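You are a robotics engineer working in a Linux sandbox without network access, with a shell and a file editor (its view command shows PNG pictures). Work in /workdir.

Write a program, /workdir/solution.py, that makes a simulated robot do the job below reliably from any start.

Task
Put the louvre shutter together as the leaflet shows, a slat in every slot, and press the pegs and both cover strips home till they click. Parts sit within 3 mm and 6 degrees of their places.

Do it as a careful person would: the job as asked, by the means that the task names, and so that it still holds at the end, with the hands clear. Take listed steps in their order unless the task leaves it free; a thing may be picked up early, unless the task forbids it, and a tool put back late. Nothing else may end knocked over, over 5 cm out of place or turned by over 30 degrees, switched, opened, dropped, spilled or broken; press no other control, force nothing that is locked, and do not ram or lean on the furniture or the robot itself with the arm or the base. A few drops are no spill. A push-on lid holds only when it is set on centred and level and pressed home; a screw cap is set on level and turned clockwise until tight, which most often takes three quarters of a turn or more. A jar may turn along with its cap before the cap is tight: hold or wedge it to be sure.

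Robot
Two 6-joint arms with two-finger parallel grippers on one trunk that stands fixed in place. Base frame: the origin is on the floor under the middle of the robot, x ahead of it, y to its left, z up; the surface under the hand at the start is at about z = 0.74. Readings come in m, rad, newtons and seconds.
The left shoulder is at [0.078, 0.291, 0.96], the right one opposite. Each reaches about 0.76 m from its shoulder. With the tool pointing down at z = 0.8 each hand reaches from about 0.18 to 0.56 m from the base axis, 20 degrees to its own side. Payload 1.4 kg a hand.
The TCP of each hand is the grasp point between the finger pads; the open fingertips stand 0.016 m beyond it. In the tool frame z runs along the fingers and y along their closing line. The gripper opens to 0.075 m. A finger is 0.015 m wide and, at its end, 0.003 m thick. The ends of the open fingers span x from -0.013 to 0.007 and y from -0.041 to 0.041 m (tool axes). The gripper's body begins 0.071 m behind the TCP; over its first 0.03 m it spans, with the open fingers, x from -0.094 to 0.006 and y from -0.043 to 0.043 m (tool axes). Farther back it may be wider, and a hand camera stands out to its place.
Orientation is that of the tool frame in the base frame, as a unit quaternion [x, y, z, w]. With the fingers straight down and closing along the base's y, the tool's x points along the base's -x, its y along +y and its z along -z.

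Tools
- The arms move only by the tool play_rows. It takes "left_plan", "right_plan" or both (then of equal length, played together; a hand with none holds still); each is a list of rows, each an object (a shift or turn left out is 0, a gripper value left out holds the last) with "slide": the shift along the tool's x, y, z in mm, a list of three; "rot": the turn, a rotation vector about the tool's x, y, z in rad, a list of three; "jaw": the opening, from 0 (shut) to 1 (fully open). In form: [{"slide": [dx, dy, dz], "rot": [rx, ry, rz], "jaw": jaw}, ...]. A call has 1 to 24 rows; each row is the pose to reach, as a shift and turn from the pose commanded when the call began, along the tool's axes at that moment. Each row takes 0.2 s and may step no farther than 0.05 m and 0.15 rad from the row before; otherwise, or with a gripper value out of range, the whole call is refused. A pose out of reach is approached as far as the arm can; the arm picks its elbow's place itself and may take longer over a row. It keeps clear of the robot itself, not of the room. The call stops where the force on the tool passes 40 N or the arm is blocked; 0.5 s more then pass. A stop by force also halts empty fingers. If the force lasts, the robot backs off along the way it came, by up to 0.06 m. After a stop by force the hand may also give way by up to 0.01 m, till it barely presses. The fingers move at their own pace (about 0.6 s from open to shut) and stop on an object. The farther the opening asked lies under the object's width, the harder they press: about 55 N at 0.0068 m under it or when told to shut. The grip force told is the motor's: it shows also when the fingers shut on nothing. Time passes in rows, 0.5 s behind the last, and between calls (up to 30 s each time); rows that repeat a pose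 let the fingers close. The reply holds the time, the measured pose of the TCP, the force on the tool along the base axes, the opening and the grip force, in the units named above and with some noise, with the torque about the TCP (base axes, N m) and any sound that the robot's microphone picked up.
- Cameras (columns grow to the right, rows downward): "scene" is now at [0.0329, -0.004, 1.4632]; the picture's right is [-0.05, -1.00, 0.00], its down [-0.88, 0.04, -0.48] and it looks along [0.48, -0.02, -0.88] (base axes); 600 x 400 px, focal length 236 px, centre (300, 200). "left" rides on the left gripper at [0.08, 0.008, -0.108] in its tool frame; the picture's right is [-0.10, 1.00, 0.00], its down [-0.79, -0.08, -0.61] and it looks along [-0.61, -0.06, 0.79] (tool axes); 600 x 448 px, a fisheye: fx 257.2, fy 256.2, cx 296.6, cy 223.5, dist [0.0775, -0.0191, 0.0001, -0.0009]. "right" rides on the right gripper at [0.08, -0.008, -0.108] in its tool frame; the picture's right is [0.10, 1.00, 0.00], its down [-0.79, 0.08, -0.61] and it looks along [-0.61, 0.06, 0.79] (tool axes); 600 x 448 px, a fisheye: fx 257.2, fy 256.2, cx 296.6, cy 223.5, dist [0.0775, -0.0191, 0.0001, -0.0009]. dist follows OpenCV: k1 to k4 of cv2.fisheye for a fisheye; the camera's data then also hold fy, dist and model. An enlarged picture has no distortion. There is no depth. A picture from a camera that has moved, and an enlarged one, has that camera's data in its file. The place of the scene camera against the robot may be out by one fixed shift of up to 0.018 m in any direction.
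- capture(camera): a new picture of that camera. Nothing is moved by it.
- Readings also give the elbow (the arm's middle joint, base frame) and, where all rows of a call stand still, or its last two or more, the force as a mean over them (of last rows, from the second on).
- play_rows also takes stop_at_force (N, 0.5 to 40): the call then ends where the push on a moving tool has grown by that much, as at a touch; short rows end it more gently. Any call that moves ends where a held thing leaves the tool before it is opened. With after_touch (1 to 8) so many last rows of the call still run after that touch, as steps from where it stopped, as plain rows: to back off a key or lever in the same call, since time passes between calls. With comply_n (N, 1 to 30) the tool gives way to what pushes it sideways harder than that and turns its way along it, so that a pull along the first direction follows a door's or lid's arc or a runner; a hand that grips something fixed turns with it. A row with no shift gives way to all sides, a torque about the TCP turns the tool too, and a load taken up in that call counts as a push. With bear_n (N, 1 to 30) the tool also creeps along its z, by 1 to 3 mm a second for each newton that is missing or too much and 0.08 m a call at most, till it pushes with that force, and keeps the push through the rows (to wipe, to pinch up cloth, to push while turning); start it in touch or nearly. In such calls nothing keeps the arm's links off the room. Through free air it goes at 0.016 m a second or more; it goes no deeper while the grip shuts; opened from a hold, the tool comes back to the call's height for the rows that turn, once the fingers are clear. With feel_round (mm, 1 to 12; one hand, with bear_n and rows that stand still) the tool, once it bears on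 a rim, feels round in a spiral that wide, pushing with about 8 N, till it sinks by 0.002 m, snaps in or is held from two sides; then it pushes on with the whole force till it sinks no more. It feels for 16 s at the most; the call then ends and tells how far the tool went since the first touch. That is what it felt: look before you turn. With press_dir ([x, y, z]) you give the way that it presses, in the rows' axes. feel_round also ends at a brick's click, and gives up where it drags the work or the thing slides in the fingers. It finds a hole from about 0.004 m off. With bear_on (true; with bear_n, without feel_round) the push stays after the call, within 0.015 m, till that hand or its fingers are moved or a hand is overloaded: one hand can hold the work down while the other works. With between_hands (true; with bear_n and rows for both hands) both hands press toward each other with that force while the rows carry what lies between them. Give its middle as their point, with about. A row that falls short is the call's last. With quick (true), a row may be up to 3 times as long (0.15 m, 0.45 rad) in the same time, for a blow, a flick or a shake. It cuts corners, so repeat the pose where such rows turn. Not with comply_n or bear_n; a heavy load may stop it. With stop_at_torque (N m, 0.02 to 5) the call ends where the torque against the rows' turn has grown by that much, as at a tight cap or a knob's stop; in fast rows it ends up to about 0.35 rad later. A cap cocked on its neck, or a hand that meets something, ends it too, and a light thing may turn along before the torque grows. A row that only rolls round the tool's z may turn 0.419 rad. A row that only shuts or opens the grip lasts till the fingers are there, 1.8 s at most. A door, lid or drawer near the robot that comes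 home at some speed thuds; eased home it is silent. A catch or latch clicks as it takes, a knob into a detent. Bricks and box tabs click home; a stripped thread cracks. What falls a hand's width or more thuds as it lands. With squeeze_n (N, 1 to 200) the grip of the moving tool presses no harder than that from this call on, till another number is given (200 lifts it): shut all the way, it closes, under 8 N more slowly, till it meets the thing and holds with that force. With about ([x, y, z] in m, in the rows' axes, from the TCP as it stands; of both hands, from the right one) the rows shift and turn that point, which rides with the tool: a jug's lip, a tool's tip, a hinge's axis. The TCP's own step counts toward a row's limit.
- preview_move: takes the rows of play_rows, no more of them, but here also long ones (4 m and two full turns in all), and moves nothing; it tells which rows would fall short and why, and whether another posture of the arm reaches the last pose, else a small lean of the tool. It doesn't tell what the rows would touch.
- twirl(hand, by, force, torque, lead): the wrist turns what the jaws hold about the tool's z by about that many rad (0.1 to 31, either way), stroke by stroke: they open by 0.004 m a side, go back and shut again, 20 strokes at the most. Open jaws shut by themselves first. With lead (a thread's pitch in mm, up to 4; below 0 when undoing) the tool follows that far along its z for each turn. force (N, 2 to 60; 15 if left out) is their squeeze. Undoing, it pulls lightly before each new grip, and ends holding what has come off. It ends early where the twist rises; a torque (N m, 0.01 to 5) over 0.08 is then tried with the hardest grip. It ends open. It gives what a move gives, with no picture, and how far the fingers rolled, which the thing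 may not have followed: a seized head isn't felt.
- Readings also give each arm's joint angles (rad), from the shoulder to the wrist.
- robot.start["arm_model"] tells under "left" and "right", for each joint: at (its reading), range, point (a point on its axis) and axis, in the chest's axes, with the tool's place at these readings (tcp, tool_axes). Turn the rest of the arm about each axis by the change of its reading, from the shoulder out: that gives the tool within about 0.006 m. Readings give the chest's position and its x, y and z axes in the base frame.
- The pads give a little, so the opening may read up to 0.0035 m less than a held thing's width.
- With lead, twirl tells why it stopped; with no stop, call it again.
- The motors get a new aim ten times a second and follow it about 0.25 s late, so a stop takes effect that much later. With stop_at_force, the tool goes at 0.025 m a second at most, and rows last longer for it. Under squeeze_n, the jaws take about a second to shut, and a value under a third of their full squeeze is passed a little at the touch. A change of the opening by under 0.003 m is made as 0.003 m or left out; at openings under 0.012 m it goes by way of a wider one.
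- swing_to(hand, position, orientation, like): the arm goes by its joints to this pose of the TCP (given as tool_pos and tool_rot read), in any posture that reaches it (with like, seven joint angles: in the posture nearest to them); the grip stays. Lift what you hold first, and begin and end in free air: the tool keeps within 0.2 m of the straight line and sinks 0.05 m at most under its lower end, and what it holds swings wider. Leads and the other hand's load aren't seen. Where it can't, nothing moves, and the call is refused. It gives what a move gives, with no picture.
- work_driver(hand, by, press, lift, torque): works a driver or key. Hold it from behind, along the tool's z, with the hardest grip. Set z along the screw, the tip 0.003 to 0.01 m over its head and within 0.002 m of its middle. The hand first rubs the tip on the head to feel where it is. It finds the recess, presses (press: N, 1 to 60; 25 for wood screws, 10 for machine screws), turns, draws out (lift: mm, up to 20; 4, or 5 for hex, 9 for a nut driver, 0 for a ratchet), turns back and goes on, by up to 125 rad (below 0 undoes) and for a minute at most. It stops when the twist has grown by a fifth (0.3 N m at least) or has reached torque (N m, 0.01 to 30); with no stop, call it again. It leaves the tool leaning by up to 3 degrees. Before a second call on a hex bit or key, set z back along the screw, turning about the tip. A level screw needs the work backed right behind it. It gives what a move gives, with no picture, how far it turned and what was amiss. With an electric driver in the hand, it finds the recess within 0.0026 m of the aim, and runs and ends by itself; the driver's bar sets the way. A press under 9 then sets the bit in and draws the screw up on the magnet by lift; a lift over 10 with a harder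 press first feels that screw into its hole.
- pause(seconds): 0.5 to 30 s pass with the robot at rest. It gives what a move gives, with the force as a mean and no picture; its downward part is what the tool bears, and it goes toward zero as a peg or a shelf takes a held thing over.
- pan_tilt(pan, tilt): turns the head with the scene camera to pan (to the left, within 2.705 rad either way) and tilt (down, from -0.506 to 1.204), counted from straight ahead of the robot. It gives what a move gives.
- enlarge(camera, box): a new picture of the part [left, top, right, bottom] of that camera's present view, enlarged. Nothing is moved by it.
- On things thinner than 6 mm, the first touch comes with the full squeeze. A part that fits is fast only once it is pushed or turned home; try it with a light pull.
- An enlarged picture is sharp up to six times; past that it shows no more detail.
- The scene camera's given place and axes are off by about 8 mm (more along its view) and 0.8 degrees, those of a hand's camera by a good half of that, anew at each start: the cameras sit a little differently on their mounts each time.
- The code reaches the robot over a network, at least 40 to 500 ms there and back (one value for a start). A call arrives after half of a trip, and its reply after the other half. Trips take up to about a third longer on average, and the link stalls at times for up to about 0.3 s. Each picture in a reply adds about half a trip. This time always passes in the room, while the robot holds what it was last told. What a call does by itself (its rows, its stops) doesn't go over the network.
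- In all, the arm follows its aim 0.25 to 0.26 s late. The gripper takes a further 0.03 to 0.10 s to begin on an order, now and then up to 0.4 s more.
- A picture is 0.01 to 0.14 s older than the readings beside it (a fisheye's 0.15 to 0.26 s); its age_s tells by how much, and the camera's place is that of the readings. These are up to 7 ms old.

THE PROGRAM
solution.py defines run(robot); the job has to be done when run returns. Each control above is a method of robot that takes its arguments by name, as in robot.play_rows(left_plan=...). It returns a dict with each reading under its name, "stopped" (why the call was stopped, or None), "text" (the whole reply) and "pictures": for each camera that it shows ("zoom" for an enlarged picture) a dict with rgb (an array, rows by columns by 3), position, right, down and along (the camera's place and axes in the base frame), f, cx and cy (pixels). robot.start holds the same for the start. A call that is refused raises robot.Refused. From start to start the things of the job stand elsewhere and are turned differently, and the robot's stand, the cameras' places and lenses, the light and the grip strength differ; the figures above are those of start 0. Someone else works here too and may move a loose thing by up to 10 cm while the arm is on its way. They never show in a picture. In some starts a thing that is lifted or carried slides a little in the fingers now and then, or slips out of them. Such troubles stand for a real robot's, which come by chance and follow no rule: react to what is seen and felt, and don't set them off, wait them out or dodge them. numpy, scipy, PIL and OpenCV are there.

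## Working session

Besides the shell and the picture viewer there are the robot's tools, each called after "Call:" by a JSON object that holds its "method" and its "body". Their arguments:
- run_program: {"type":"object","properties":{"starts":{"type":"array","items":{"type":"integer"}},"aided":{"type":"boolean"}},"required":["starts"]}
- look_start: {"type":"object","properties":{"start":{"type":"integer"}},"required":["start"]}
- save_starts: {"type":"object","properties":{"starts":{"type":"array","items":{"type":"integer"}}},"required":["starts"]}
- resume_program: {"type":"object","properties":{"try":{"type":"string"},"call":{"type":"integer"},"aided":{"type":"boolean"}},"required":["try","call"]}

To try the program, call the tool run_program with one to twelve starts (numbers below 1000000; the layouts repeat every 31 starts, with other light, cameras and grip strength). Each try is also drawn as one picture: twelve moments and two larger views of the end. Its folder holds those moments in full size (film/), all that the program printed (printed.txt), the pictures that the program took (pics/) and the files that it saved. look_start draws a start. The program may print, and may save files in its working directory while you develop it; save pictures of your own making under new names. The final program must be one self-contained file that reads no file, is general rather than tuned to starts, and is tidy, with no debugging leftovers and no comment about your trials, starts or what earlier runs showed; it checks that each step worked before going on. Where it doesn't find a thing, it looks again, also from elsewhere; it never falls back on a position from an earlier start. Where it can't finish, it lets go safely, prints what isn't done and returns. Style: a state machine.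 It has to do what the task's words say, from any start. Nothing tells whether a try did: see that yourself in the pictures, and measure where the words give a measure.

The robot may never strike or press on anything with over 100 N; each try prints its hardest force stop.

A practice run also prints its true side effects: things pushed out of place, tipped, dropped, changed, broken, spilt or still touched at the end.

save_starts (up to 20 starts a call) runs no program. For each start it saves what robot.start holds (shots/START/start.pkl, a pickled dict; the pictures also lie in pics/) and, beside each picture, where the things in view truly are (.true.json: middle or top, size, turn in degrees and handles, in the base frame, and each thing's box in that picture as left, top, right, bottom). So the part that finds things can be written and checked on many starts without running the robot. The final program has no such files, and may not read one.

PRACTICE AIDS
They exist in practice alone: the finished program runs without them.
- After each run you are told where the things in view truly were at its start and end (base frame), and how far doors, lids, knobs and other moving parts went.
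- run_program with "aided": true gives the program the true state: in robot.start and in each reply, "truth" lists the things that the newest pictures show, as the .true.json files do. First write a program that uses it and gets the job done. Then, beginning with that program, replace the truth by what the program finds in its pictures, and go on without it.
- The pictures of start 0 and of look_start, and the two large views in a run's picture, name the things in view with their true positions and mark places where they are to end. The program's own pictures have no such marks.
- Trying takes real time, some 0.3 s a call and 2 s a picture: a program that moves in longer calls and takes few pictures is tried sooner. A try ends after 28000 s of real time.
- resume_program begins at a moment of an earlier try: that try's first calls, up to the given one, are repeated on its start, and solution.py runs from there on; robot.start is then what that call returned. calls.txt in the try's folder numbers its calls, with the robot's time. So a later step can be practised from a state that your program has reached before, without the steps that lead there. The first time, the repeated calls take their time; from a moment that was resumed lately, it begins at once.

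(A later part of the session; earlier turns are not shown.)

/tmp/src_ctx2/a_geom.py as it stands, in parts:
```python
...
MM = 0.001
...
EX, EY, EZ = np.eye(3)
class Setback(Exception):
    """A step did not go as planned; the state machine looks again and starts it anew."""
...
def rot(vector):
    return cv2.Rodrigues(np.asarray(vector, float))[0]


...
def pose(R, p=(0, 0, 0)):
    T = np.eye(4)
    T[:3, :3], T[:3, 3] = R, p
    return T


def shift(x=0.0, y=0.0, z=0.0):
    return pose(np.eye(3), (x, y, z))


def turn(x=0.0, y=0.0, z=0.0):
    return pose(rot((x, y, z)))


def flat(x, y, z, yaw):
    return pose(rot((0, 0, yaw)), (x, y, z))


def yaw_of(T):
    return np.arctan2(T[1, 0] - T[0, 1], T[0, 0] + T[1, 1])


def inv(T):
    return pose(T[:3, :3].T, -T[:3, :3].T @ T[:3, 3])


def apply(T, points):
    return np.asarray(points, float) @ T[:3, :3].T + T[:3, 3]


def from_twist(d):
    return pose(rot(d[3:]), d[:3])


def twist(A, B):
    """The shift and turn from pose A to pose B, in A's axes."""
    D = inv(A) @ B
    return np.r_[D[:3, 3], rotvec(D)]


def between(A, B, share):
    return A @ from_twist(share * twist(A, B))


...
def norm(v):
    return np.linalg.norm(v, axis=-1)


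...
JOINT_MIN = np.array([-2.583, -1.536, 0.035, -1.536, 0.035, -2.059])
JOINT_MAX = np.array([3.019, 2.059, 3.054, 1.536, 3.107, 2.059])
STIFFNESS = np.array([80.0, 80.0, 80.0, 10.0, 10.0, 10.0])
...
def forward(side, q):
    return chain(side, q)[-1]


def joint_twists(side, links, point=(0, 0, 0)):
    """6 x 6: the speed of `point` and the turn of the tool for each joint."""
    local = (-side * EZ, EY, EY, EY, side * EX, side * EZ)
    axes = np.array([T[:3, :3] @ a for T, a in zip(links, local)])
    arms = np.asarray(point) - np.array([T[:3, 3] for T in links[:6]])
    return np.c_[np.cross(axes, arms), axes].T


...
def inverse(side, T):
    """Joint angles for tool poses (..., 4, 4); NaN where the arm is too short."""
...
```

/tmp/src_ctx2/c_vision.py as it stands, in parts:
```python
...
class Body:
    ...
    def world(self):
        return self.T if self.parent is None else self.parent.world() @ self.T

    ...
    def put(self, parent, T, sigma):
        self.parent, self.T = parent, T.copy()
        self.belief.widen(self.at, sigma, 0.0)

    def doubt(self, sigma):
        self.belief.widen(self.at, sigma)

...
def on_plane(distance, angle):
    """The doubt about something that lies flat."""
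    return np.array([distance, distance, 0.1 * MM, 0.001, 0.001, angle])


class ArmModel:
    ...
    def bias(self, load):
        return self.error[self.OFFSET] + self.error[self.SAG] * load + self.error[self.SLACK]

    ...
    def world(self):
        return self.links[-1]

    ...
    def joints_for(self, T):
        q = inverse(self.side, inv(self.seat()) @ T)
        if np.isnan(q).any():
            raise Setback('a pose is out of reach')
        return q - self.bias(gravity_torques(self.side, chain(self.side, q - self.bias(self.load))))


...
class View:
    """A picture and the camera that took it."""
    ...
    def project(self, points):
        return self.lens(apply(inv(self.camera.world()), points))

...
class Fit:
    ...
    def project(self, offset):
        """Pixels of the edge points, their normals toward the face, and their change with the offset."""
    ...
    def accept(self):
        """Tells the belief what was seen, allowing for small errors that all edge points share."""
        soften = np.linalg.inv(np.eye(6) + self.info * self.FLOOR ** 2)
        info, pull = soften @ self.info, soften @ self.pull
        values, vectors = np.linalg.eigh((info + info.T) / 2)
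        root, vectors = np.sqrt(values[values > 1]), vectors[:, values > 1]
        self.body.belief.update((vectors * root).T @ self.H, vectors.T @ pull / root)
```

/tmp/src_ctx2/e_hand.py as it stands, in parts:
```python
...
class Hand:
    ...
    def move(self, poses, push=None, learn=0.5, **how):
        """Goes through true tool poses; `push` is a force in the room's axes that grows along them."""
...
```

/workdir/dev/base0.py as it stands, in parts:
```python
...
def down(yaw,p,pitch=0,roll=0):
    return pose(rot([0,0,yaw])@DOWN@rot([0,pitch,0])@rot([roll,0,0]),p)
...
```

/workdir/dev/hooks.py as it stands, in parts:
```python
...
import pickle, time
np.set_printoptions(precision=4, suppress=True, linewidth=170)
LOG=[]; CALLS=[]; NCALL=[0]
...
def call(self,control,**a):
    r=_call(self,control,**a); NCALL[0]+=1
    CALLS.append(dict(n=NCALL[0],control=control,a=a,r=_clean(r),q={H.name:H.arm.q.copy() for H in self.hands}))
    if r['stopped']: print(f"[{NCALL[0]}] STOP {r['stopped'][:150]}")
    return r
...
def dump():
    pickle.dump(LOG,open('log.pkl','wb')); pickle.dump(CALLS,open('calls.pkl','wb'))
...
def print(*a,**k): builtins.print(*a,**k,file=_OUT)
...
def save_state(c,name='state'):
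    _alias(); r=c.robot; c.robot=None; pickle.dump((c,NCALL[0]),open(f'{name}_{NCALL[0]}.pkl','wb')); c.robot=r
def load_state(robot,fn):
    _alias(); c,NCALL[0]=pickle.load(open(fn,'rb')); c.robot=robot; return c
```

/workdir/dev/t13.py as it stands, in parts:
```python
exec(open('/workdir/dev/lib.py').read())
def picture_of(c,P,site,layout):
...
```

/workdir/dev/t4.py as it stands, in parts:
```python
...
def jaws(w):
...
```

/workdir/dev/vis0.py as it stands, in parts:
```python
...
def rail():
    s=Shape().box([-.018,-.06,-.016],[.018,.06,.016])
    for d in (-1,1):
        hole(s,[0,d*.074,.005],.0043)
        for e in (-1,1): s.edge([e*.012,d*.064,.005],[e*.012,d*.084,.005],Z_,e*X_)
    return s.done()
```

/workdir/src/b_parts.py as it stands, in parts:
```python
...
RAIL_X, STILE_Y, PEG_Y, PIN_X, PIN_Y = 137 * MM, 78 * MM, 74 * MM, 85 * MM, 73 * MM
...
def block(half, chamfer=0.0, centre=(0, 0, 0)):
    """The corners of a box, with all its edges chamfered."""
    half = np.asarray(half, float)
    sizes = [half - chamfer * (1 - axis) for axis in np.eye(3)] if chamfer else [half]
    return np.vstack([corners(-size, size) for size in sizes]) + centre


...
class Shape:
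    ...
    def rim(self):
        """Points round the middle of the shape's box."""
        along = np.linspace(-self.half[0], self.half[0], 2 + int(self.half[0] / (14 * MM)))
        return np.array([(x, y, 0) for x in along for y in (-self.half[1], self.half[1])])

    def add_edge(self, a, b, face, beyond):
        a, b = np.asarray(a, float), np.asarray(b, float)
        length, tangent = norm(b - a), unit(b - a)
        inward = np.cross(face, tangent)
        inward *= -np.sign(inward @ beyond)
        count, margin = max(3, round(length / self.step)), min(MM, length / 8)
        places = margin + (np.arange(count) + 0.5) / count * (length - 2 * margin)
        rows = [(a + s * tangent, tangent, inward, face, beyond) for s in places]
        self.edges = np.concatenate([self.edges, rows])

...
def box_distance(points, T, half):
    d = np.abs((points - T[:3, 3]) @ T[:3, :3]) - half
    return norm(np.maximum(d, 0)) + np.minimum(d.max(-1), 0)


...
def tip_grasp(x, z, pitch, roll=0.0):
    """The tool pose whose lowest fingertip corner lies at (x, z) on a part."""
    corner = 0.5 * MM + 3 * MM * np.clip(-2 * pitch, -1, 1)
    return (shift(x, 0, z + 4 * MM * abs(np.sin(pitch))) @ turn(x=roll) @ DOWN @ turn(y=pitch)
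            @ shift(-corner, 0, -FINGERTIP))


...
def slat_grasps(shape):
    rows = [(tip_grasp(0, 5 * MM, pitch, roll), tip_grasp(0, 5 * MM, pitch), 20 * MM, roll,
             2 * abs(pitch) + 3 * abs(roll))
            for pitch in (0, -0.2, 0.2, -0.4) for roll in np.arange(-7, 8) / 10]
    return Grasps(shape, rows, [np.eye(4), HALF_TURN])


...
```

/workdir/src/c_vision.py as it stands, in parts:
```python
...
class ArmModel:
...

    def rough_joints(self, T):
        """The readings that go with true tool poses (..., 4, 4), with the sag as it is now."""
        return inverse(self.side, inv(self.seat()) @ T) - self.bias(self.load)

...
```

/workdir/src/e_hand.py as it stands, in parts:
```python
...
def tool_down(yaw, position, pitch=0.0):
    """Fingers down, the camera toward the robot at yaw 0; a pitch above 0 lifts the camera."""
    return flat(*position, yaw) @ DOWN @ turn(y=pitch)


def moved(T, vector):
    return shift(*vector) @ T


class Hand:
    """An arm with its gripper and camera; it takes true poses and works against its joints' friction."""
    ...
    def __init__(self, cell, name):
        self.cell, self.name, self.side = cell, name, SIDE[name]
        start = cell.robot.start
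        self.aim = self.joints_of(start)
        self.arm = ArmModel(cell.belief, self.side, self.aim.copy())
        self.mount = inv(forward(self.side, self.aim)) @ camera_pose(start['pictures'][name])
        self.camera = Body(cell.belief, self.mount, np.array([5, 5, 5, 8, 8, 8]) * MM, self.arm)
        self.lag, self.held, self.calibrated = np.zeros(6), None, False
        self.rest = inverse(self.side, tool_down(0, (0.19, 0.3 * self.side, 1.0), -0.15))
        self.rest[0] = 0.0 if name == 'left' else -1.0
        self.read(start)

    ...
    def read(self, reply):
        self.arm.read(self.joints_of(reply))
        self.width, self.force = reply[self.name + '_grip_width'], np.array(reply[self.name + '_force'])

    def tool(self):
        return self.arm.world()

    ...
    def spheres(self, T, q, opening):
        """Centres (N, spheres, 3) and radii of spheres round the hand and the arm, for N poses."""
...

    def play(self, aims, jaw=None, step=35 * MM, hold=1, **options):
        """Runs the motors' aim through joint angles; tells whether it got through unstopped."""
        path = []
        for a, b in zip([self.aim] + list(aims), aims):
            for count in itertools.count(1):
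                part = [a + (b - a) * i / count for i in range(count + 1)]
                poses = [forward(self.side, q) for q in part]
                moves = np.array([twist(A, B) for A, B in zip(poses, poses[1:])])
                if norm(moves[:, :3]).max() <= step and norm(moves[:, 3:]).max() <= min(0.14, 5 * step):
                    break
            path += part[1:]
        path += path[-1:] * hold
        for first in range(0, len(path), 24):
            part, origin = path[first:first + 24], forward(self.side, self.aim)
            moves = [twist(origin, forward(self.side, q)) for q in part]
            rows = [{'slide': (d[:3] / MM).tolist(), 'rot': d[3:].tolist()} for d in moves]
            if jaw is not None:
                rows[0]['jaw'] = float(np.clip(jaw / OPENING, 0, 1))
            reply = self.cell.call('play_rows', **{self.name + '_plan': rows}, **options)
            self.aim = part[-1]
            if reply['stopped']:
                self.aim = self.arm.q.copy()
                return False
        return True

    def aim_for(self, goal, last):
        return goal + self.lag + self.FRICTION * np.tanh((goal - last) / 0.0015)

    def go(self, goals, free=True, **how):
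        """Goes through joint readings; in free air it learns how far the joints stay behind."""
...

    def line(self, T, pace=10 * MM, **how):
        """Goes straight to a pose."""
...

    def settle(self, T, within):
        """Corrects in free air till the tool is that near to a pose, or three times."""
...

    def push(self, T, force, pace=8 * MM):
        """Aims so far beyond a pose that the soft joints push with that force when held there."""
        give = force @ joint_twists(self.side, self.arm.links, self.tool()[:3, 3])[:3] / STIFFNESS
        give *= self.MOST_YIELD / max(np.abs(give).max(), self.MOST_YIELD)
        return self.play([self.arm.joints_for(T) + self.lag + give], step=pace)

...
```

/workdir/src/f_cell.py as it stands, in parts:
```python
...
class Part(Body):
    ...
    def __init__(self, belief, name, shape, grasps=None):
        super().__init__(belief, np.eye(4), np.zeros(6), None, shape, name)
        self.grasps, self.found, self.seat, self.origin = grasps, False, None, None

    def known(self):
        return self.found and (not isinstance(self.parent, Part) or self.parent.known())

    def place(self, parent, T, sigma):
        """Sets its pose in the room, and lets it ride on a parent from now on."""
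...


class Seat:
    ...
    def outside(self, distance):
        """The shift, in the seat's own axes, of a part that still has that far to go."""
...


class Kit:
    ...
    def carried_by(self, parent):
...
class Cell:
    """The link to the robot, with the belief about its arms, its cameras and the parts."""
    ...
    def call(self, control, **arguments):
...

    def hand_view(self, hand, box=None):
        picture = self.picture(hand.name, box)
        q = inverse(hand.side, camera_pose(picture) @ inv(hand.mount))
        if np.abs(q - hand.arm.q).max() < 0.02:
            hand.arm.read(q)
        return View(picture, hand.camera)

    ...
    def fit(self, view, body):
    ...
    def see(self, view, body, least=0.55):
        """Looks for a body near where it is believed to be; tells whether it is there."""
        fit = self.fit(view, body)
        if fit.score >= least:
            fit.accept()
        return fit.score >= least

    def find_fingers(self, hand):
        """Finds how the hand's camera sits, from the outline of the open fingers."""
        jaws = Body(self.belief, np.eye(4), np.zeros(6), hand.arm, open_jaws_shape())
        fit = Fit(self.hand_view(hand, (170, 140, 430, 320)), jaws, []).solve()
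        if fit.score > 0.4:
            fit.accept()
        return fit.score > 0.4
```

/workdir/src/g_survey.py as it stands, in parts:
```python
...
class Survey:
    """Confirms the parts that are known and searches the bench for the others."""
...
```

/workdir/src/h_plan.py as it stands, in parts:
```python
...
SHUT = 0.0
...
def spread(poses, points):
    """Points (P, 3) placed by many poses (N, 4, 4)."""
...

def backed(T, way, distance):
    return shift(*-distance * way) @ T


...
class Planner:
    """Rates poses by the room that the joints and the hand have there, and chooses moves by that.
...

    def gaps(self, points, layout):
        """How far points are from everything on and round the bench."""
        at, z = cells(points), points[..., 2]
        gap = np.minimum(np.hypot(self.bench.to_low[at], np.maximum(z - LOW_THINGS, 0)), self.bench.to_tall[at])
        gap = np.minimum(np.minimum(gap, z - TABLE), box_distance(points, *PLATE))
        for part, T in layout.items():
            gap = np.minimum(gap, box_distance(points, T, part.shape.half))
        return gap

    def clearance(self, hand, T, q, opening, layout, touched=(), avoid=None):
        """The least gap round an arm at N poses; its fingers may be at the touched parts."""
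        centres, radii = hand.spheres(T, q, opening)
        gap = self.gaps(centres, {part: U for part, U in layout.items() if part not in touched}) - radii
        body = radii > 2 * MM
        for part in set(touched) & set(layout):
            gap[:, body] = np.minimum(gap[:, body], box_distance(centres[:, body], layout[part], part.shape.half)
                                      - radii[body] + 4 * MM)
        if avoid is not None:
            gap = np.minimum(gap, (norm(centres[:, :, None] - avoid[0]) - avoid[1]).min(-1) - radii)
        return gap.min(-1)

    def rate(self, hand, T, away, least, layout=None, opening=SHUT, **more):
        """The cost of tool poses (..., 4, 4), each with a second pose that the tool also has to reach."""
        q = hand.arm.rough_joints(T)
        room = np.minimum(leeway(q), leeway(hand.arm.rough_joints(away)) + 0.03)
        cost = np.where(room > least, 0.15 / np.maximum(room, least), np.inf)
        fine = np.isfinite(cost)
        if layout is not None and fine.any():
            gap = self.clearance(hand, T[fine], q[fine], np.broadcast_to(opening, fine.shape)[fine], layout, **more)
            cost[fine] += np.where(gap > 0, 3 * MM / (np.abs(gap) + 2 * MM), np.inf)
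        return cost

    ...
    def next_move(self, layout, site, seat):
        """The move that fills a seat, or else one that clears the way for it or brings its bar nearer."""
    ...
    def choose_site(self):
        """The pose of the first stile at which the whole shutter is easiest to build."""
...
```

```bash
cd /workdir && python3 - <<'E'
p='/workdir/src/h_plan.py'; s=open(p).read()
s=s.replace('''    def gaps(self, points, layout):
        """How far points are from everything on and round the bench."""''','''    def gaps(self, points, layout, avoid=None):
        """How far points are from everything on and round the bench, and from some spheres."""''')
s=s.replace('''            gap = np.minimum(gap, box_distance(points, T, part.shape.half))
        return gap

    def clearance''','''            gap = np.minimum(gap, box_distance(points, T, part.shape.half))
        if avoid is not None:
            gap = np.minimum(gap, (norm(points[..., None, :] - avoid[0]) - avoid[1]).min(-1))
        return gap

    def clearance''')
s=s.replace("if part not in touched}) - radii","if part not in touched}, avoid) - radii")
s=s.replace('''        if avoid is not None:
            gap = np.minimum(gap, (norm(centres[:, :, None] - avoid[0]) - avoid[1]).min(-1) - radii)
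''','')
s=s.replace('''    def rate(self''','''    def route(self, hand, goal):
        """The lowest way through joint angles to a goal that keeps clear of everything."""
        start, layout, part = hand.arm.q, self.kit.layout(hand.held), hand.held
        avoid, best = self.cell.other(hand).bulk(), []
        for rise, fold in ((0, 0), (0.15, 0), (0.3, 0.3), (0.5, 0.6), (0.7, 1.2)):
            stops = [raised(start, rise, fold), raised(goal, rise, fold), goal][0 if rise else 2:]
            q = np.vstack([np.linspace(a, b, 12) for a, b in zip([start] + stops, stops)])
            T = np.array([hand.arm.pose_at(angles) for angles in q])
            gap = self.clearance(hand, T, q, hand.width, layout, avoid=avoid)
            if part:
                gap = np.minimum(gap, self.gaps(spread(T @ part.T, part.shape.hull()), layout, avoid).min(-1))
            ends = np.minimum(norm(T[:, :3, 3] - T[0, :3, 3]) / 5 + min(gap[0], 0),
                              norm(T[:, :3, 3] - T[-1, :3, 3]) / 5 + min(gap[-1], 0))
            best.append(((gap - np.minimum(ends, 22 * MM)).min(), stops))
            if best[-1][0] >= 0:
                break
        print('route', [round(b[0], 3) for b in best]) if len(best) > 1 else None  #dbg
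        return max(best, key=lambda route: route[0])[1]

    def rate(self''')
s=s.replace('''def backed(T, way, distance):
    return shift(*-distance * way) @ T
''','''def raised(q, rise, fold=0.0):
    """Joint angles with the upper arm swung back, the elbow folded, and the tool's lean kept."""
    higher = q + rise * np.array([0, -1, fold, 1 - fold, 0, 0])
    return np.clip(higher, np.minimum(q, JOINT_MIN + 0.08), np.maximum(q, JOINT_MAX - 0.08))
''')
open(p,'w').write(s)

p='/workdir/src/c_vision.py'; s=open(p).read()
s=s.replace('''    def rough_joints(self, T):''','''    def pose_at(self, q):
        return self.seat() @ forward(self.side, q + self.bias(self.load))

    def rough_joints(self, T):''')
open(p,'w').write(s)

p='/workdir/src/b_parts.py'; s=open(p).read()
s=s.replace('''    def add_edge(self''','''    def hull(self):
        """Points along the long edges of the shape's box."""
        return np.vstack([self.rim() + side * self.half[2] * EZ for side in (-1, 1)])

    def add_edge(self''',1)
s=s.replace("tip_grasp(0, 5 * MM, pitch), 20 * MM, roll,","tip_grasp(0, 5 * MM, pitch), (20 + 10 * abs(roll)) * MM, roll,")
open(p,'w').write(s)

p='/workdir/src/e_hand.py'; s=open(p).read()
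s=s.replace('''        self.lag, self.held''','''        self.view = View(start['pictures'][name], self.camera)
        self.lag, self.held''')
s=s.replace('''    def play(self''','''    def bulk(self, T=None):
        """Centres and radii of spheres round the arm and what it holds, now or at another pose."""
        T = self.tool() if T is None else T
        centres, radii = self.spheres(T[None], self.arm.rough_joints(T[None]), self.width)
        load = apply(T @ self.held.T, self.held.shape.hull()) if self.held else np.zeros((0, 3))
        return np.vstack([centres[0], load]), np.r_[radii, [8 * MM] * len(load)]

    def play(self''')
s=s.replace('''    def aim_for(self, goal, last):
        return goal + self.lag + self.FRICTION * np.tanh((goal - last) / 0.0015)
''','''    def give(self, force):
        """How far the soft joints yield to a force on the tool."""
        return force @ joint_twists(self.side, self.arm.links, self.tool()[:3, 3])[:3] / STIFFNESS

    def aim_for(self, goal, last):
        weight = self.held.weight if self.held else 0.0
        return goal + self.lag + self.give(weight * EZ) + self.FRICTION * np.tanh((goal - last) / 0.0015)
''')
a=s.index('        give = force @ joint_twists(self.side, self.arm.links, self.tool()[:3, 3])[:3] / STIFFNESS\n        give *=')
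s=s[:a]+'''        give, goal = self.give(force), self.arm.joints_for(T)
        give *= self.MOST_YIELD / max(np.abs(give).max(), self.MOST_YIELD)
        return self.play([self.aim_for(goal, goal) + give], step=pace)

    def relax(self):
        """Takes the push off."""
        self.play([self.aim_for(self.arm.q, self.arm.q)], step=15 * MM)

    def grip(self, opening, squeeze=200):
        return self.play([self.aim], jaw=opening, hold=2, squeeze_n=squeeze)
'''
s=s.replace('''def moved(T, vector):
    return shift(*vector) @ T


''','')
open(p,'w').write(s)

p='/workdir/src/f_cell.py'; s=open(p).read()
s=s.replace('''self.origin = grasps, False, None, None
''','''self.origin = grasps, False, None, None
        self.weight = 8 * shape.half.prod() * 5000
''')
s=s.replace('''    def hand_view(self, hand, box=None):
        picture = self.picture(hand.name, box)
''','''    def hand_view(self, hand, points=None):
        """The whole picture of a hand's camera, or one enlarged round some points."""
        box = None
        if points is not None:
            pixels = hand.view.project(points)
            span = np.clip(np.ptp(pixels, axis=0).max(), 120, 320)
            low = np.clip((pixels.min(0) + pixels.max(0) - span) / 2, 0, hand.view.size - span)
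            box = np.r_[low, low + span]
        picture = self.picture(hand.name, box)
''')
s=s.replace("self.hand_view(hand, (170, 140, 430, 320))","self.hand_view(hand, apply(hand.tool(), 1.15 * jaws.shape.edges[:, 0]))")
s=s.replace('''        if fit.score >= least:
            fit.accept()
''','''        SEEN.append(f'{body.name}:{fit.score:.2f}/{fit.count}/{norm(fit.offset[:3]) * 1e3:.1f}')  #dbg
        if fit.score >= least:
            fit.accept()
''')
open(p,'w').write(s)
p='/workdir/dev/hooks.py'; s=open(p).read()
s=s.replace("LOG=[];","SEEN=[]; LOG=[];")
s=s.replace("""    if r['stopped']: print""","""    if r.get('sound') or 'click' in r['text'] or 'thud' in r['text']: print(f"[{NCALL[0]}] SOUND",r.get('sound'),[l for l in r['text'].splitlines() if 'click' in l or 'thud' in l or 'ound' in l])
    if r['stopped']: print""")
s+='''def say(h,*tag):
    print(NCALL[0],h.name[0],*tag,'F',np.round(h.force,1),'w',round(h.width*1e3,1))
def mm(v): return np.round(np.asarray(v)*1e3,1)
'''
open(p,'w').write(s)
p='/workdir/dev/lib.py'; s=open(p).read()
s=s.replace("np.set_printoptions","SEEN=[]; NCALL=[0]\nnp.set_printoptions",1)
open(p,'w').write(s)
E
cat > src/i_work.py <<'E'


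# ---------------------------------------------------------------- the hands' skills

HOVER = 0.07
PUSH = {'rail': (3, 6), 'stile': (3, 6), 'slat': (2,), 'peg': (6, 12, 19, 26, 32), 'strip': (6, 12, 19, 26, 32)}


class Worker:
    """Takes, carries and fits parts, looking with the hand's camera before each fine move."""

    def __init__(self, cell, planner):
        self.cell, self.kit, self.planner = cell, cell.kit, planner

    def travel(self, hand, goal, jaw=None):
        hand.go(self.planner.route(hand, goal), jaw=jaw, hold=2)

    def hover(self, hand, T, jaw=None):
        self.travel(hand, raised(hand.arm.joints_for(T), HOVER), jaw)

    def park(self, hand):
        if np.abs(hand.arm.q - hand.rest).max() > 0.1:
            self.travel(hand, hand.rest)

    def look(self, hand, parts, around=None):
        """Returns those of the parts that the hand's camera sees where they are believed to be."""
        view = self.cell.hand_view(hand, around)
        SEEN.clear()  #dbg
        seen = [part for part in parts if self.cell.see(view, part)]
        print(NCALL[0], 'look', *SEEN)  #dbg
        return seen

    def calibrate(self, hand):
        """Finds the errors of an arm and its camera from a first look at the bars."""
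        self.cell.find_fingers(hand)
        bars = [bar for bar in self.kit.bars if bar.known()]
        for y in (0.1, 0.2, 0.0):
            self.travel(hand, hand.arm.joints_for(tool_down(0, (0.42, y * hand.side, 0.88))))
            view = self.cell.hand_view(hand)
            fits = sorted((self.cell.fit(view, bar) for bar in bars), key=lambda fit: -fit.score * fit.count ** 0.5)
            SEEN.clear()  #dbg
            hand.calibrated = sum(self.cell.see(view, fit.body, 0.6) for fit in fits if fit.count > 30) > 1
            print(NCALL[0], 'calibrate', *SEEN)  #dbg
            if hand.calibrated:
                return
        raise Setback(f'the {hand.name} camera does not find the bars')

    def neighbours(self, part):
        """The part and those next to it, to steady the belief before the part itself is looked at."""
        mates = [p for p in self.kit.carried_by(part.parent) if part.parent and p is not part]
        mates.sort(key=lambda p: norm((p.world() - part.world())[:3, 3]))
        return [part.parent] * (part.name == 'peg') + [part] + mates[:2]

    def fetch(self, move):
        hand, part, small = move.hand, move.part, move.part not in self.kit.bars

        def goal(out):
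            return part.world() @ move.first_turn @ move.taken @ shift(z=-out)

        clear = (16 if small else 31) * MM
        self.hover(hand, goal(clear), move.opening)
        if part not in self.look(hand, self.neighbours(part)):
            raise Setback(f'the {part.name} is not where it was')
        hand.line(goal(clear), hold=2)
        self.look(hand, [part], self.surroundings(part) if part.name == 'peg' else None)
        hand.settle(goal(clear), 1.2 * MM)
        hand.line(goal(0), 5 * MM, free=False)
        miss = twist(goal(0), hand.tool())
        say(hand, 'at grasp', mm(miss))  #dbg
        if norm(miss[:3]) > 5 * MM:
            hand.line(goal(clear), free=False)
            raise Setback(f'the fingers do not get round the {part.name}')
        gently = small and abs(move.roll) > 0.15
        hand.grip(SHUT, 2 if gently else 200)
        say(hand, 'gripped', mm(twist(goal(0), hand.tool())))  #dbg
        part.origin = part.parent, part.T @ move.first_turn
        sigma = np.array([1.5, 0.3, 1.2 + 10 * abs(move.roll), 8, 15, 5]) * MM
        part.put(hand.arm, inv(move.held @ from_twist(miss * (1, 0, 1, 0, 1, 0))), sigma)
        hand.held = part
        hand.line(shift(z=26 * MM) @ hand.tool(), 7 * MM)
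        if gently:
            hand.grip(SHUT)
        say(hand, 'lifted')  #dbg
        self.check_grip(hand)

    def check_grip(self, hand):
        part = hand.held
        if not -3.5 * MM < hand.width - 2 * part.shape.half[1] < 2 * MM:
            raise Setback(f'the {part.name} is not in the fingers')

    def surroundings(self, part, margin=22 * MM):
        return apply(part.world(), block(part.shape.half + margin * np.array([1, 1, 0.3])))

    def release(self, hand, parent, T, sigma, clear):
        """Lets the held part go, believing it at a pose, and draws the fingers back."""
        part = hand.held
        hand.relax()
        part.place(parent, T, sigma)
        hand.held = None
        hand.grip(2 * part.shape.half[1] + (7 if part.name == 'slat' else 12) * MM)
        hand.line(hand.tool() @ shift(z=-clear), free=False, hold=2)

    def lay(self, move):
        """Lays the held bar down."""
        hand, part = move.hand, move.part

        def goal(up):
            return shift(z=up) @ move.target @ move.last_turn @ inv(part.T)

        self.hover(hand, goal(20 * MM))
        self.check_grip(hand)
        self.look(hand, [part])
        hand.line(goal(8 * MM))
        hand.settle(goal(8 * MM), 2 * MM)
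        hand.push(goal(0), -(1.5 + part.weight) * EZ, 5 * MM)
        say(hand, 'laid', mm(twist(goal(0), hand.tool())))  #dbg
        T = part.world()
        self.release(hand, None, flat(*T[:2, 3], move.target[2, 3], yaw_of(T)), on_plane(3 * MM, 0.02), 31 * MM)
        if part not in self.look(hand, [part]):
            raise Setback(f'the {part.name} is not where it was laid')

    def seat_pose(self, seat):
        """Where a part belongs, given the parts of the frame as they truly lie."""
        first, second = self.kit.stiles
        T = seat.host.world() @ seat.local
        if seat.name == 'stile':
            tips = [apply(inv(T) @ rail.world(), [(s * 86 * MM, 0, 0) for s in (-1, 1)]) for rail in self.kit.rails]
            return T @ shift(np.mean([ends[ends[:, 1].argmin(), 0] for ends in tips]))
        if seat.name == 'slat':
            other = second.world() @ shift(y=2 * STILE_Y) @ seat.local
            skew = (inv(first.world()) @ second.world())[0, 3] / (2 * STILE_Y)
            return pose(rot((0, 0, skew)) @ T[:3, :3], (T + other)[:3, 3] / 2)
        return T

    def to_go(self, seat, part):
        """How far a part still has to go into its seat, and how far it is beside its way."""
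        miss = (self.seat_pose(seat) - part.world())[:3, 3]
        way = seat.host.world()[:3, :3] @ seat.way
        return miss @ way, norm(miss - (miss @ way) * way)

    def landmarks(self, seat):
        frame = [part for part in self.kit.bars if part.seat]
        return sorted(frame, key=lambda part: part is not seat.host)

    def insert(self, move):
        hand, part, seat, level = move.hand, move.part, move.seat, move.part in self.kit.bars

        def goal(out):
            return self.seat_pose(seat) @ seat.outside(out) @ move.last_turn @ inv(part.T)

        def look():
            around = self.surroundings(part, 35 * MM) if part.name == 'peg' else None
            return self.look(hand, [part] + self.landmarks(seat), around)

        ready = seat.depth + 4 * MM
        self.hover(hand, shift(z=25 * MM * level) @ goal(ready + 4 * MM))
        self.check_grip(hand)
        if seat.host not in self.look(hand, [part] + self.landmarks(seat)):
            raise Setback('the frame is not where it was')
        if level:
            self.brace(self.cell.other(hand), seat, [hand.bulk(T) for T in (None, goal(ready), goal(0))])
            hand.line(shift(z=8 * MM) @ goal(ready + 4 * MM))
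        way = seat.host.world()[:3, :3] @ seat.way
        for attempt in range(5):
            hand.line(goal(ready), 6 * MM, hold=2)
            look()
            hand.settle(goal(ready), 0.6 * MM)
            say(hand, 'ready', mm(twist(goal(ready), hand.tool())))  #dbg
            hand.line(goal(seat.depth - 8 * MM), 2.5 * MM, free=False)
            say(hand, 'entering', mm(self.to_go(seat, part)), mm(twist(goal(seat.depth - 8 * MM), hand.tool())))  #dbg
            if self.to_go(seat, part)[0] > seat.depth - 5 * MM:
                hand.push(goal(seat.depth - 5 * MM), 2.5 * way, 4 * MM)
                say(hand, 'nudged', mm(self.to_go(seat, part)))  #dbg
            if self.to_go(seat, part)[0] < seat.depth - 4 * MM:
                break
            look()
            self.kit.stiles[0].doubt(on_plane(MM, 0.005))
        else:
            raise Setback(f'the {part.name} does not enter its seat')
        stop = 20 * MM if seat is self.kit.seats[16] else 0.0
        hand.line(goal(stop), 4 * MM, free=False)
        say(hand, 'in', mm(self.to_go(seat, part)))  #dbg
        clicks = self.cell.clicks
        for force in () if stop else PUSH[part.name]:
            hand.push(goal(max(self.to_go(seat, part)[0] - 3 * MM, 0)), force * way)
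            say(hand, 'pushed', force, mm(self.to_go(seat, part)))  #dbg
            if self.cell.clicks > clicks:
                break
        seat.part, part.seat = part, seat
        T = self.seat_pose(seat) @ seat.outside(max(self.to_go(seat, part)[0], 0)) @ move.last_turn
        sigma = np.abs(seat.outside(3 * MM)[:3, 3]) + 0.6 * MM
        self.release(hand, seat.host, T, np.r_[sigma, 0.005, 0.005, 0.012], (31 if level else 18) * MM)
        self.kit.stiles[0].doubt(on_plane(2 * MM, 0.01))
        self.look(hand, self.landmarks(seat) + [part] * (not level))
        print('   seated', part.name, mm(twist(seat.host.world() @ seat.local @ move.last_turn, part.world())))  #dbg
        if level:
            self.lift_finger(self.cell.other(hand))

    def finger_on(self, hand, part, spots, extra, avoid=None):
        """The cheapest pose, on a part, of shut fingers that stand on one of some spots (N, 4, 4) of it."""
        leans = np.array([0, -0.25, -0.5, 0.2])
        tools = np.array([[turn(z=yaw) @ tip_grasp(0, 0, pitch) for pitch in leans]
                          for yaw in np.arange(16) * np.pi / 8])
        local = spots[:, None, None] @ tools
        T = part.world() @ local
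        touched = [p for p in self.kit.parts if p.seat]
        cost = self.planner.rate(hand, T, shift(z=30 * MM) @ T, 0.13, self.kit.layout(), touched=touched, avoid=avoid)
        cost += extra[:, None, None] + 3 * leans ** 2
        return cost.min(), local.reshape(-1, 4, 4)[cost.argmin()]

    def touch(self, hand, part, local):
        """Sets the shut fingers on a part."""
        def goal(out):
            return part.world() @ local @ shift(z=-out)

        self.hover(hand, goal(12 * MM), SHUT)
        self.look(hand, [part])
        hand.line(goal(5 * MM))
        hand.settle(goal(5 * MM), MM)
        hand.line(goal(-3 * MM), 3 * MM, free=False)

    def brace(self, hand, seat, bulks):
        """Holds the first stile down with the other hand's fingertips."""
        stile, toward = self.kit.stiles[0], np.sign(seat.local[0, 3])
        xs = np.array([-55, -25, 0, 25, 55, 85, 115]) * MM * (toward or 1)
        spots = np.array([shift(x, 5 * MM, 16 * MM) for x in xs])
        avoid = np.vstack([bulk[0] for bulk in bulks]), np.concatenate([bulk[1] for bulk in bulks]) + 10 * MM
        cost, local = self.finger_on(hand, stile, spots, 10 * np.abs(xs - 0.05 * toward), avoid)
        print('brace', round(cost, 1), mm(local[:3, 3]))  #dbg
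        if np.isfinite(cost):
            self.touch(hand, stile, local)
            hand.push(hand.tool(), -16 * EZ)
            say(hand, 'braced', mm(twist(stile.world() @ local, hand.tool())))  #dbg
            stile.doubt(on_plane(1.5 * MM, 0.008))
        return np.isfinite(cost)

    def lift_finger(self, hand):
        if np.abs(hand.arm.q - hand.rest).max() > 0.1:
            hand.relax()
            hand.line(hand.tool() @ shift(z=-20 * MM), free=False)
E
cat > dev/j0.py <<'E'
def prepare(robot):
    c=Cell(robot); h=c.left; A=forward(1,h.aim); P=forward(1,h.rest)
    h.play([inverse(1,between(A,P,t)) for t in np.linspace(.1,1,10)]); c.right.play([c.right.rest])
    c.call('pan_tilt',pan=-.08,tilt=1.0); c.call('pause',seconds=.5)
    c.bench=Survey(c).bench; P=Planner(c,c.bench); w=Worker(c,P); c.site=P.choose_site()
    for h in c.hands: w.calibrate(h); w.park(h)
    return c
def steps(c,until):
    P=Planner(c,c.bench); w=Worker(c,P); k=c.kit
    while True:
        seat=next((s for s in k.seats[:until] if not s.part),None)
        if not seat: return
        c.overview=None; save_state(c)
        if k.seats[0].part: c.site=k.stiles[0].world()
        m=P.next_move(k.layout(),c.site,seat); print(f'=== {NCALL[0]}',seat.name,m.hand.name,m.part.name,bool(m.seat),round(m.cost,1),'roll',m.roll,'held',mm(m.held[:3,3]),'pitch',np.round(m.held[0,2],2))
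        w.park(c.other(m.hand)); w.fetch(m)
        if m.seat and m.seat.depth: w.insert(m)
        else:
            w.lay(m)
            if m.seat: m.seat.part,m.part.seat=m.part,m.seat
def run(robot):
    try:
        c=load_state(robot,RESUME) if RESUME else prepare(robot)
        steps(c,UNTIL)
    except Exception: print(traceback.format_exc())
    dump()
E
echo "RESUME=None; UNTIL=4" > /tmp/cfg.py; ./mk.sh /tmp/cfg.py dev/j0.py
```

```text
(no output)
```

Call:
{"method": "run_program", "body": {"starts": [6], "aided": true}}

```text
start 6: the program ran to its end; ended at 279 s after 135 calls; force stops 0; side effects: none; picture: runs/025_start6/film.png
truly, at the start (base frame, m): slotted stile middle [0.527, -0.131, 0.756], turned -86.0 degrees; slotted stile middle [0.467, -0.409, 0.756], turned -11.0 degrees; tenoned rail middle [0.426, -0.183, 0.756], turned -19.0 degrees; tenoned rail middle [0.435, -0.322, 0.756], turned -89.0 degrees; louvre slat middle [0.255, 0.192, 0.768], turned 2.0 degrees; louvre slat middle [0.288, 0.194, 0.768], turned 2.0 degrees; louvre slat middle [0.321, 0.195, 0.768], turned 2.0 degrees; louvre slat middle [0.354, 0.196, 0.768], turned 2.0 degrees; louvre slat middle [0.387, 0.198, 0.768], turned 2.0 degrees; louvre slat middle [0.42, 0.199, 0.768], turned 2.0 degrees; louvre slat middle [0.453, 0.201, 0.768], turned 2.0 degrees; louvre slat middle [0.486, 0.202, 0.768], turned 2.0 degrees; louvre slat middle [0.519, 0.203, 0.768], turned 2.0 degrees; walnut peg middle [0.248, -0.192, 0.765], turned 96.0 degrees; walnut peg middle [0.251, -0.224, 0.765], turned 96.0 degrees; walnut peg middle [0.255, -0.256, 0.765], turned 96.0 degrees
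truly, at the end (base frame, m): slotted stile middle [0.279, -0.117, 0.756], turned 113.0 degrees; slotted stile middle [0.441, -0.051, 0.756], turned 110.0 degrees; tenoned rail middle [0.405, -0.213, 0.756], turned -68.0 degrees; tenoned rail middle [0.298, 0.038, 0.756], turned -68.0 degrees; louvre slat middle [0.255, 0.192, 0.768], turned 2.0 degrees; louvre slat middle [0.453, 0.201, 0.768], turned 2.0 degrees; louvre slat middle [0.486, 0.202, 0.768], turned 2.0 degrees; louvre slat middle [0.519, 0.203, 0.768], turned 2.0 degrees; walnut peg middle [0.248, -0.192, 0.765], turned 96.0 degrees; walnut peg middle [0.251, -0.224, 0.765], turned 96.0 degrees; walnut peg middle [0.255, -0.256, 0.765], turned 96.0 degrees; walnut peg middle [0.258, -0.288, 0.765], turned 96.0 degrees; oak cover strip middle [0.402, 0.412, 0.756], turned -3.0 degrees; oak cover strip middle [0.4, 0.354, 0.756], turned -3.0 degrees; peg block middle [0.253, -0.24, 0.751], turned -84.0 degrees; louvre shutter leaflet middle [0.73, -0.052, 0.873], turned -96.0 degrees
```

```bash
cd /workdir; cat runs/025_start6/out.txt | cut -c1-190; ls runs/025_start6 runs/025_start6/film
```

```text
site [ 0.362 -0.09 ] 110 0.027 7.5 40.3
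site [ 0.377 -0.12 ] 120 0.031 7.7 47.0
site [ 0.392 -0.105] 140 0.03 8.2 45.2
site [ 0.392 -0.135] 100 0.039 8.5 42.9
site [ 0.392 -0.075] 100 0.03 8.5 42.6
13 calibrate stile:0.93/374/10.2 rail:0.80/243/1.3 stile:0.78/164/0.8 rail:0.66/123/0.1
17 calibrate stile:0.90/314/16.3 stile:0.84/378/6.4 rail:0.91/252/0.3 rail:0.84/240/0.1
=== 18 stile right stile True 1.4 roll 0.0 held [0. 0. 8.] pitch 0.0
20 look stile:0.91/265/3.4
22 look stile:0.92/260/0.8
26 r at grasp [-0.2  1.4 -2.3 -8.3 -2.   2.5] F [1.  0.3 0.3] w 48.0
27 r gripped [-0.8  0.8 -0.6 -2.8 -3.   3.6] F [-1.5 -0.2  0.6] w 35.8
28 r lifted F [-0.8  1.2 -2.7] w 35.8
route [np.float64(-0.019), np.float64(0.012)]
31 look stile:0.77/177/2.1
33 r laid [-0.6  0.7 -2.2 -2.7 -1.8 -0.1] F [-0.6 -1.5  3.9] w 35.6
37 look stile:0.76/265/2.6
=== 37 rail right rail True 1.5 roll 0.0 held [-20.   0.   8.] pitch 0.0
route [np.float64(-0.005), np.float64(0.006)]
39 look rail:0.88/197/2.7
41 look rail:0.88/196/0.7
45 r at grasp [-1.3  0.1 -0.8  0.  -2.8 -1.2] F [0.  0.3 0.3] w 47.6
46 r gripped [-1.1 -1.  -0.6 -1.7 -1.4  2.7] F [0.9 0.6 0.8] w 35.2
47 r lifted F [-0.3 -0.6 -1.4] w 35.2
route [np.float64(-0.019), np.float64(0.023)]
49 look rail:0.80/136/2.2 stile:0.84/148/3.5
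brace inf [-54.5   5.   32. ]
52 look rail:0.80/156/0.2 stile:0.85/89/1.2
55 r ready [-0.1 -0.8 -0.5  3.5  1.3  0.1] F [-0.9 -1.4 -0.3] w 35.2
56 r entering [21.6  0.9] [-3.6  0.7 -0.4  1.9 -5.   1. ] F [1.9 0.3 0.2] w 35.2
57 r nudged [14.7  1.1] F [ 0.8 -1.2  0.4] w 35.2
58 r in [3.  1.3] F [2.1 2.5 0.9] w 35.2
59 r pushed 3 [-4.6  1.5] F [1.8 0.8 1.2] w 35.2
60 r pushed 6 [-15.1   2.4] F [2.5 0.9 1.6] w 35.2
64 look stile:0.75/158/14.3 rail:0.89/111/7.6
   seated rail [  6.9  -1.7   0.3   1.5  -2.3 -25.9]
=== 64 rail right rail True 1.3 roll 0.0 held [-20.   0.   8.] pitch 0.0
66 look rail:0.93/196/0.7
68 look rail:0.93/195/0.5
70 r at grasp [ 0.1 -2.2 -1.1  3.6 -4.6 -0.8] F [-0.3 -0.6  0.8] w 48.2
71 r gripped [ 0.2 -1.7 -0.7  2.8 -1.3 -2.7] F [-0.2  0.4  0.8] w 35.2
72 r lifted F [ 2.3  0.7 -0.1] w 35.2
74 look rail:0.85/155/0.5 stile:0.93/175/1.1 rail:0.91/148/1.3
brace 1.1 [ 1.   2.7 32.6]
76 look stile:0.92/414/5.3
81 l braced [-2.8  2.6  1.2 -1.8 -8.8 -0.7] F [ 0.3 -0.8 16. ] w 0.0
84 look rail:0.87/156/0.1 stile:0.86/93/0.3 rail:0.85/81/0.2
85 r ready [-0.1  0.3 -0.  -2.   3.1 -0.7] F [-0.9 -0.7  0.1] w 35.2
86 r entering [23.   0.8] [ -4.8  -0.   -0.6   0.4 -14.1  -3. ] F [2.4 1.  0.1] w 35.2
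87 r nudged [17.1  0.1] F [-0.6  0.4 -1. ] w 35.2
88 r in [3.1 0.8] F [0.8 0.2 0.5] w 35.2
89 r pushed 3 [-1.1  0.6] F [ 0.8  0.7 -0.4] w 35.2
90 r pushed 6 [-2.9  0.4] F [4.4 2.3 0.4] w 35.2
94 look stile:0.92/139/1.0 rail:0.94/112/1.1 rail:0.80/55/0.2
   seated rail [-0.9 -0.1  0.1  0.4 -3.1 -0.8]
=== 96 stile right stile True 1.5 roll 0.0 held [-30.   0.   8.] pitch 0.0
99 look stile:0.93/300/1.1
101 look stile:0.93/257/1.0
105 r at grasp [-0.7 -0.6 -1.7  1.3 -5.4  0.6] F [-0.2 -0.1  0.8] w 48.2
106 r gripped [-0.7 -0.1 -1.6 -0.5 -5.4 -0. ] F [-0.1 -0.1  1.9] w 35.6
107 r lifted F [ 0.4 -0.2 -2. ] w 35.6
route [np.float64(-0.022), np.float64(-0.022), np.float64(0.008)]
110 look stile:0.79/132/0.5 stile:0.86/341/1.4 rail:0.71/82/1.0 rail:0.95/20/0.2
brace 1.5 [29.6  5.  33.6]
route [np.float64(-0.0), np.float64(0.004)]
112 look stile:0.91/175/2.2
118 l braced [ 4.5 -0.2  1.8  0.3 11.   3.4] F [-1.  -0.4 14.9] w 0.0
121 look stile:0.77/163/0.1 stile:0.82/213/0.9 rail:0.85/73/0.6 rail:0.72/16/0.3
124 r ready [ 0.6 -1.2 -0.9  1.3  2.1 -1.6] F [-0.5 -1.2 -1.8] w 35.6
125 r entering [24.8  1.4] [-0.9 -6.5 -1.1 21.  -0.   4.7] F [ 2.1  1.7 -2.2] w 35.6
126 r nudged [20.4  0.8] F [ 2.1  1.5 -1.8] w 35.6
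127 r in [20.1  2.5] F [ 4.   2.8 -2.2] w 35.6
128 r pushed 3 [17.5  1. ] F [ 1.7  0.8 -1. ] w 35.6
129 r pushed 6 [15.3  0.6] F [ 5.3  3.1 -1.5] w 35.6
133 look stile:0.82/287/1.0 stile:0.83/229/3.6 rail:0.70/82/0.5 rail:0.47/60/0.1
   seated stile [ -2.  -18.4   0.4  -1.6   2.9 -57.7]
runs/025_start6:
calls.pkl
calls.txt
film
film.png
log.pkl
out.txt
pics
printed.txt
solution.py
state_18.pkl
state_37.pkl
state_64.pkl
state_96.pkl

runs/025_start6/film:
00_0s.png
01_18s.png
02_57s.png
03_80s.png
04_98s.png
05_110s.png
06_136s.png
07_151s.png
08_181s.png
09_215s.png
10_242s.png
11_279s.png
```

View /workdir/runs/025_start6/film.png

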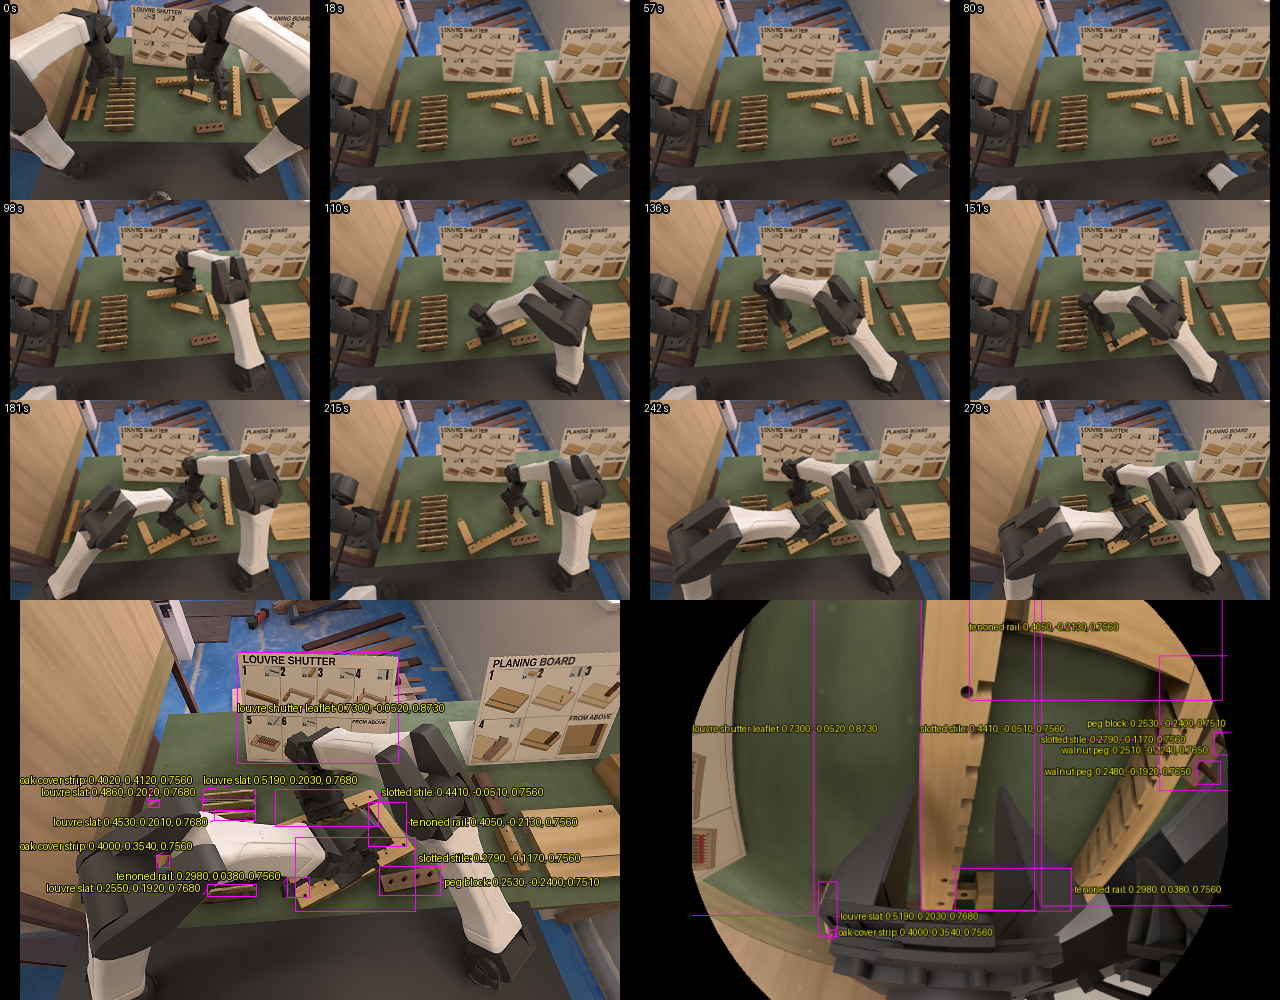

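```bash
cd /workdir && ls -l --time-style=full-iso runs/025_start6/*.pkl runs/025_start6/*.txt runs/025_start6/solution.py runs/025_start6/film/0[01]* | awk '{print $7,$9}'; cat runs/025_start6/printed.txt | head; python3 - <<'E'
import pickle
C=pickle.load(open('/workdir/runs/025_start6/calls.pkl','rb'))
print(C[30]['r'].keys()); print(C[30]['r']['text'][:1500])
E
nproc; ps aux --sort=-%cpu | head -4 | cut -c1-200
```

```text
05:31:24.549047223 runs/025_start6/calls.pkl
00:00:00.000000000 runs/025_start6/calls.txt
00:00:00.000000000 runs/025_start6/film/00_0s.png
00:00:00.000000000 runs/025_start6/film/01_18s.png
05:31:24.537047223 runs/025_start6/log.pkl
05:31:15.105047223 runs/025_start6/out.txt
05:20:42.542467434 runs/025_start6/printed.txt
05:20:41.887196583 runs/025_start6/solution.py
05:23:50.561047223 runs/025_start6/state_18.pkl
05:25:06.729047223 runs/025_start6/state_37.pkl
05:26:49.169047223 runs/025_start6/state_64.pkl
05:28:35.305047223 runs/025_start6/state_96.pkl
dict_keys(['stopped', 'text', 'time', 'left_tool_pos', 'left_tool_rot', 'left_force', 'left_ft_torque', 'left_grip_width', 'left_grip_force', 'left_joint angles', 'left_elbow', 'right_tool_pos', 'right_tool_rot', 'right_force', 'right_ft_torque', 'right_grip_width', 'right_grip_force', 'right_joint angles', 'right_elbow', "right joints allow a turn about the tool's z of", 'chest position', 'chest axes', 'head pan, tilt', 'truth'])
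time: 131.1
left_tool_pos: [0.1896, 0.3014, 0.9996]
left_tool_rot: [-0.001, 0.997, 0.004, 0.075]
left_force: [-0.4, 0.4, 0.6]
left_ft_torque: [-0.01, -0.01, 0.05]
left_grip_width: 0.075
left_grip_force: 0.1
left_joint angles: [0.0, -0.511, 0.0, 2.108, 1.395, 1.58, 0.003]
left_elbow: [-0.049, 0.3001, 1.1901]
right_tool_pos: [0.4151, -0.3241, 0.7875]
right_tool_rot: [-0.018, 1.0, 0.001, 0.011]
right_force: [-0.3, -0.6, -1.4]
right_ft_torque: [0.01, -0.01, -0.01]
right_grip_width: 0.0352
right_grip_force: 53.1
right_joint angles: [-0.059, 0.667, 0.0, 1.724, 0.726, 1.567, -0.094]
right_elbow: [0.243, -0.3109, 1.1671]
right joints allow a turn about the tool's z of: [2.269, -1.92]
chest position: [0.0001, -0.0, 0.96]
chest axes: [[1.0, 0.0, 0.0], [0.0, 1.0, 0.0], [0.0, 0.0, 1.0]]
head pan, tilt: [-0.08, 1.0]
2
USER       PID %CPU %MEM    VSZ   RSS TTY      STAT START   TIME COMMAND
root      4347  0.3  0.0      0     0 ?        I    05:20   0:02 [kdamond.0]
root         1  0.2  0.2  62040 11344 ?        S<Ll 02:10   0:34 /process_api --firecracker-init --addr 0.0.0.0:2024 --max-ws-buffer-size 32768 --block-local-connections --log-vsock-port 5002 --contro
```

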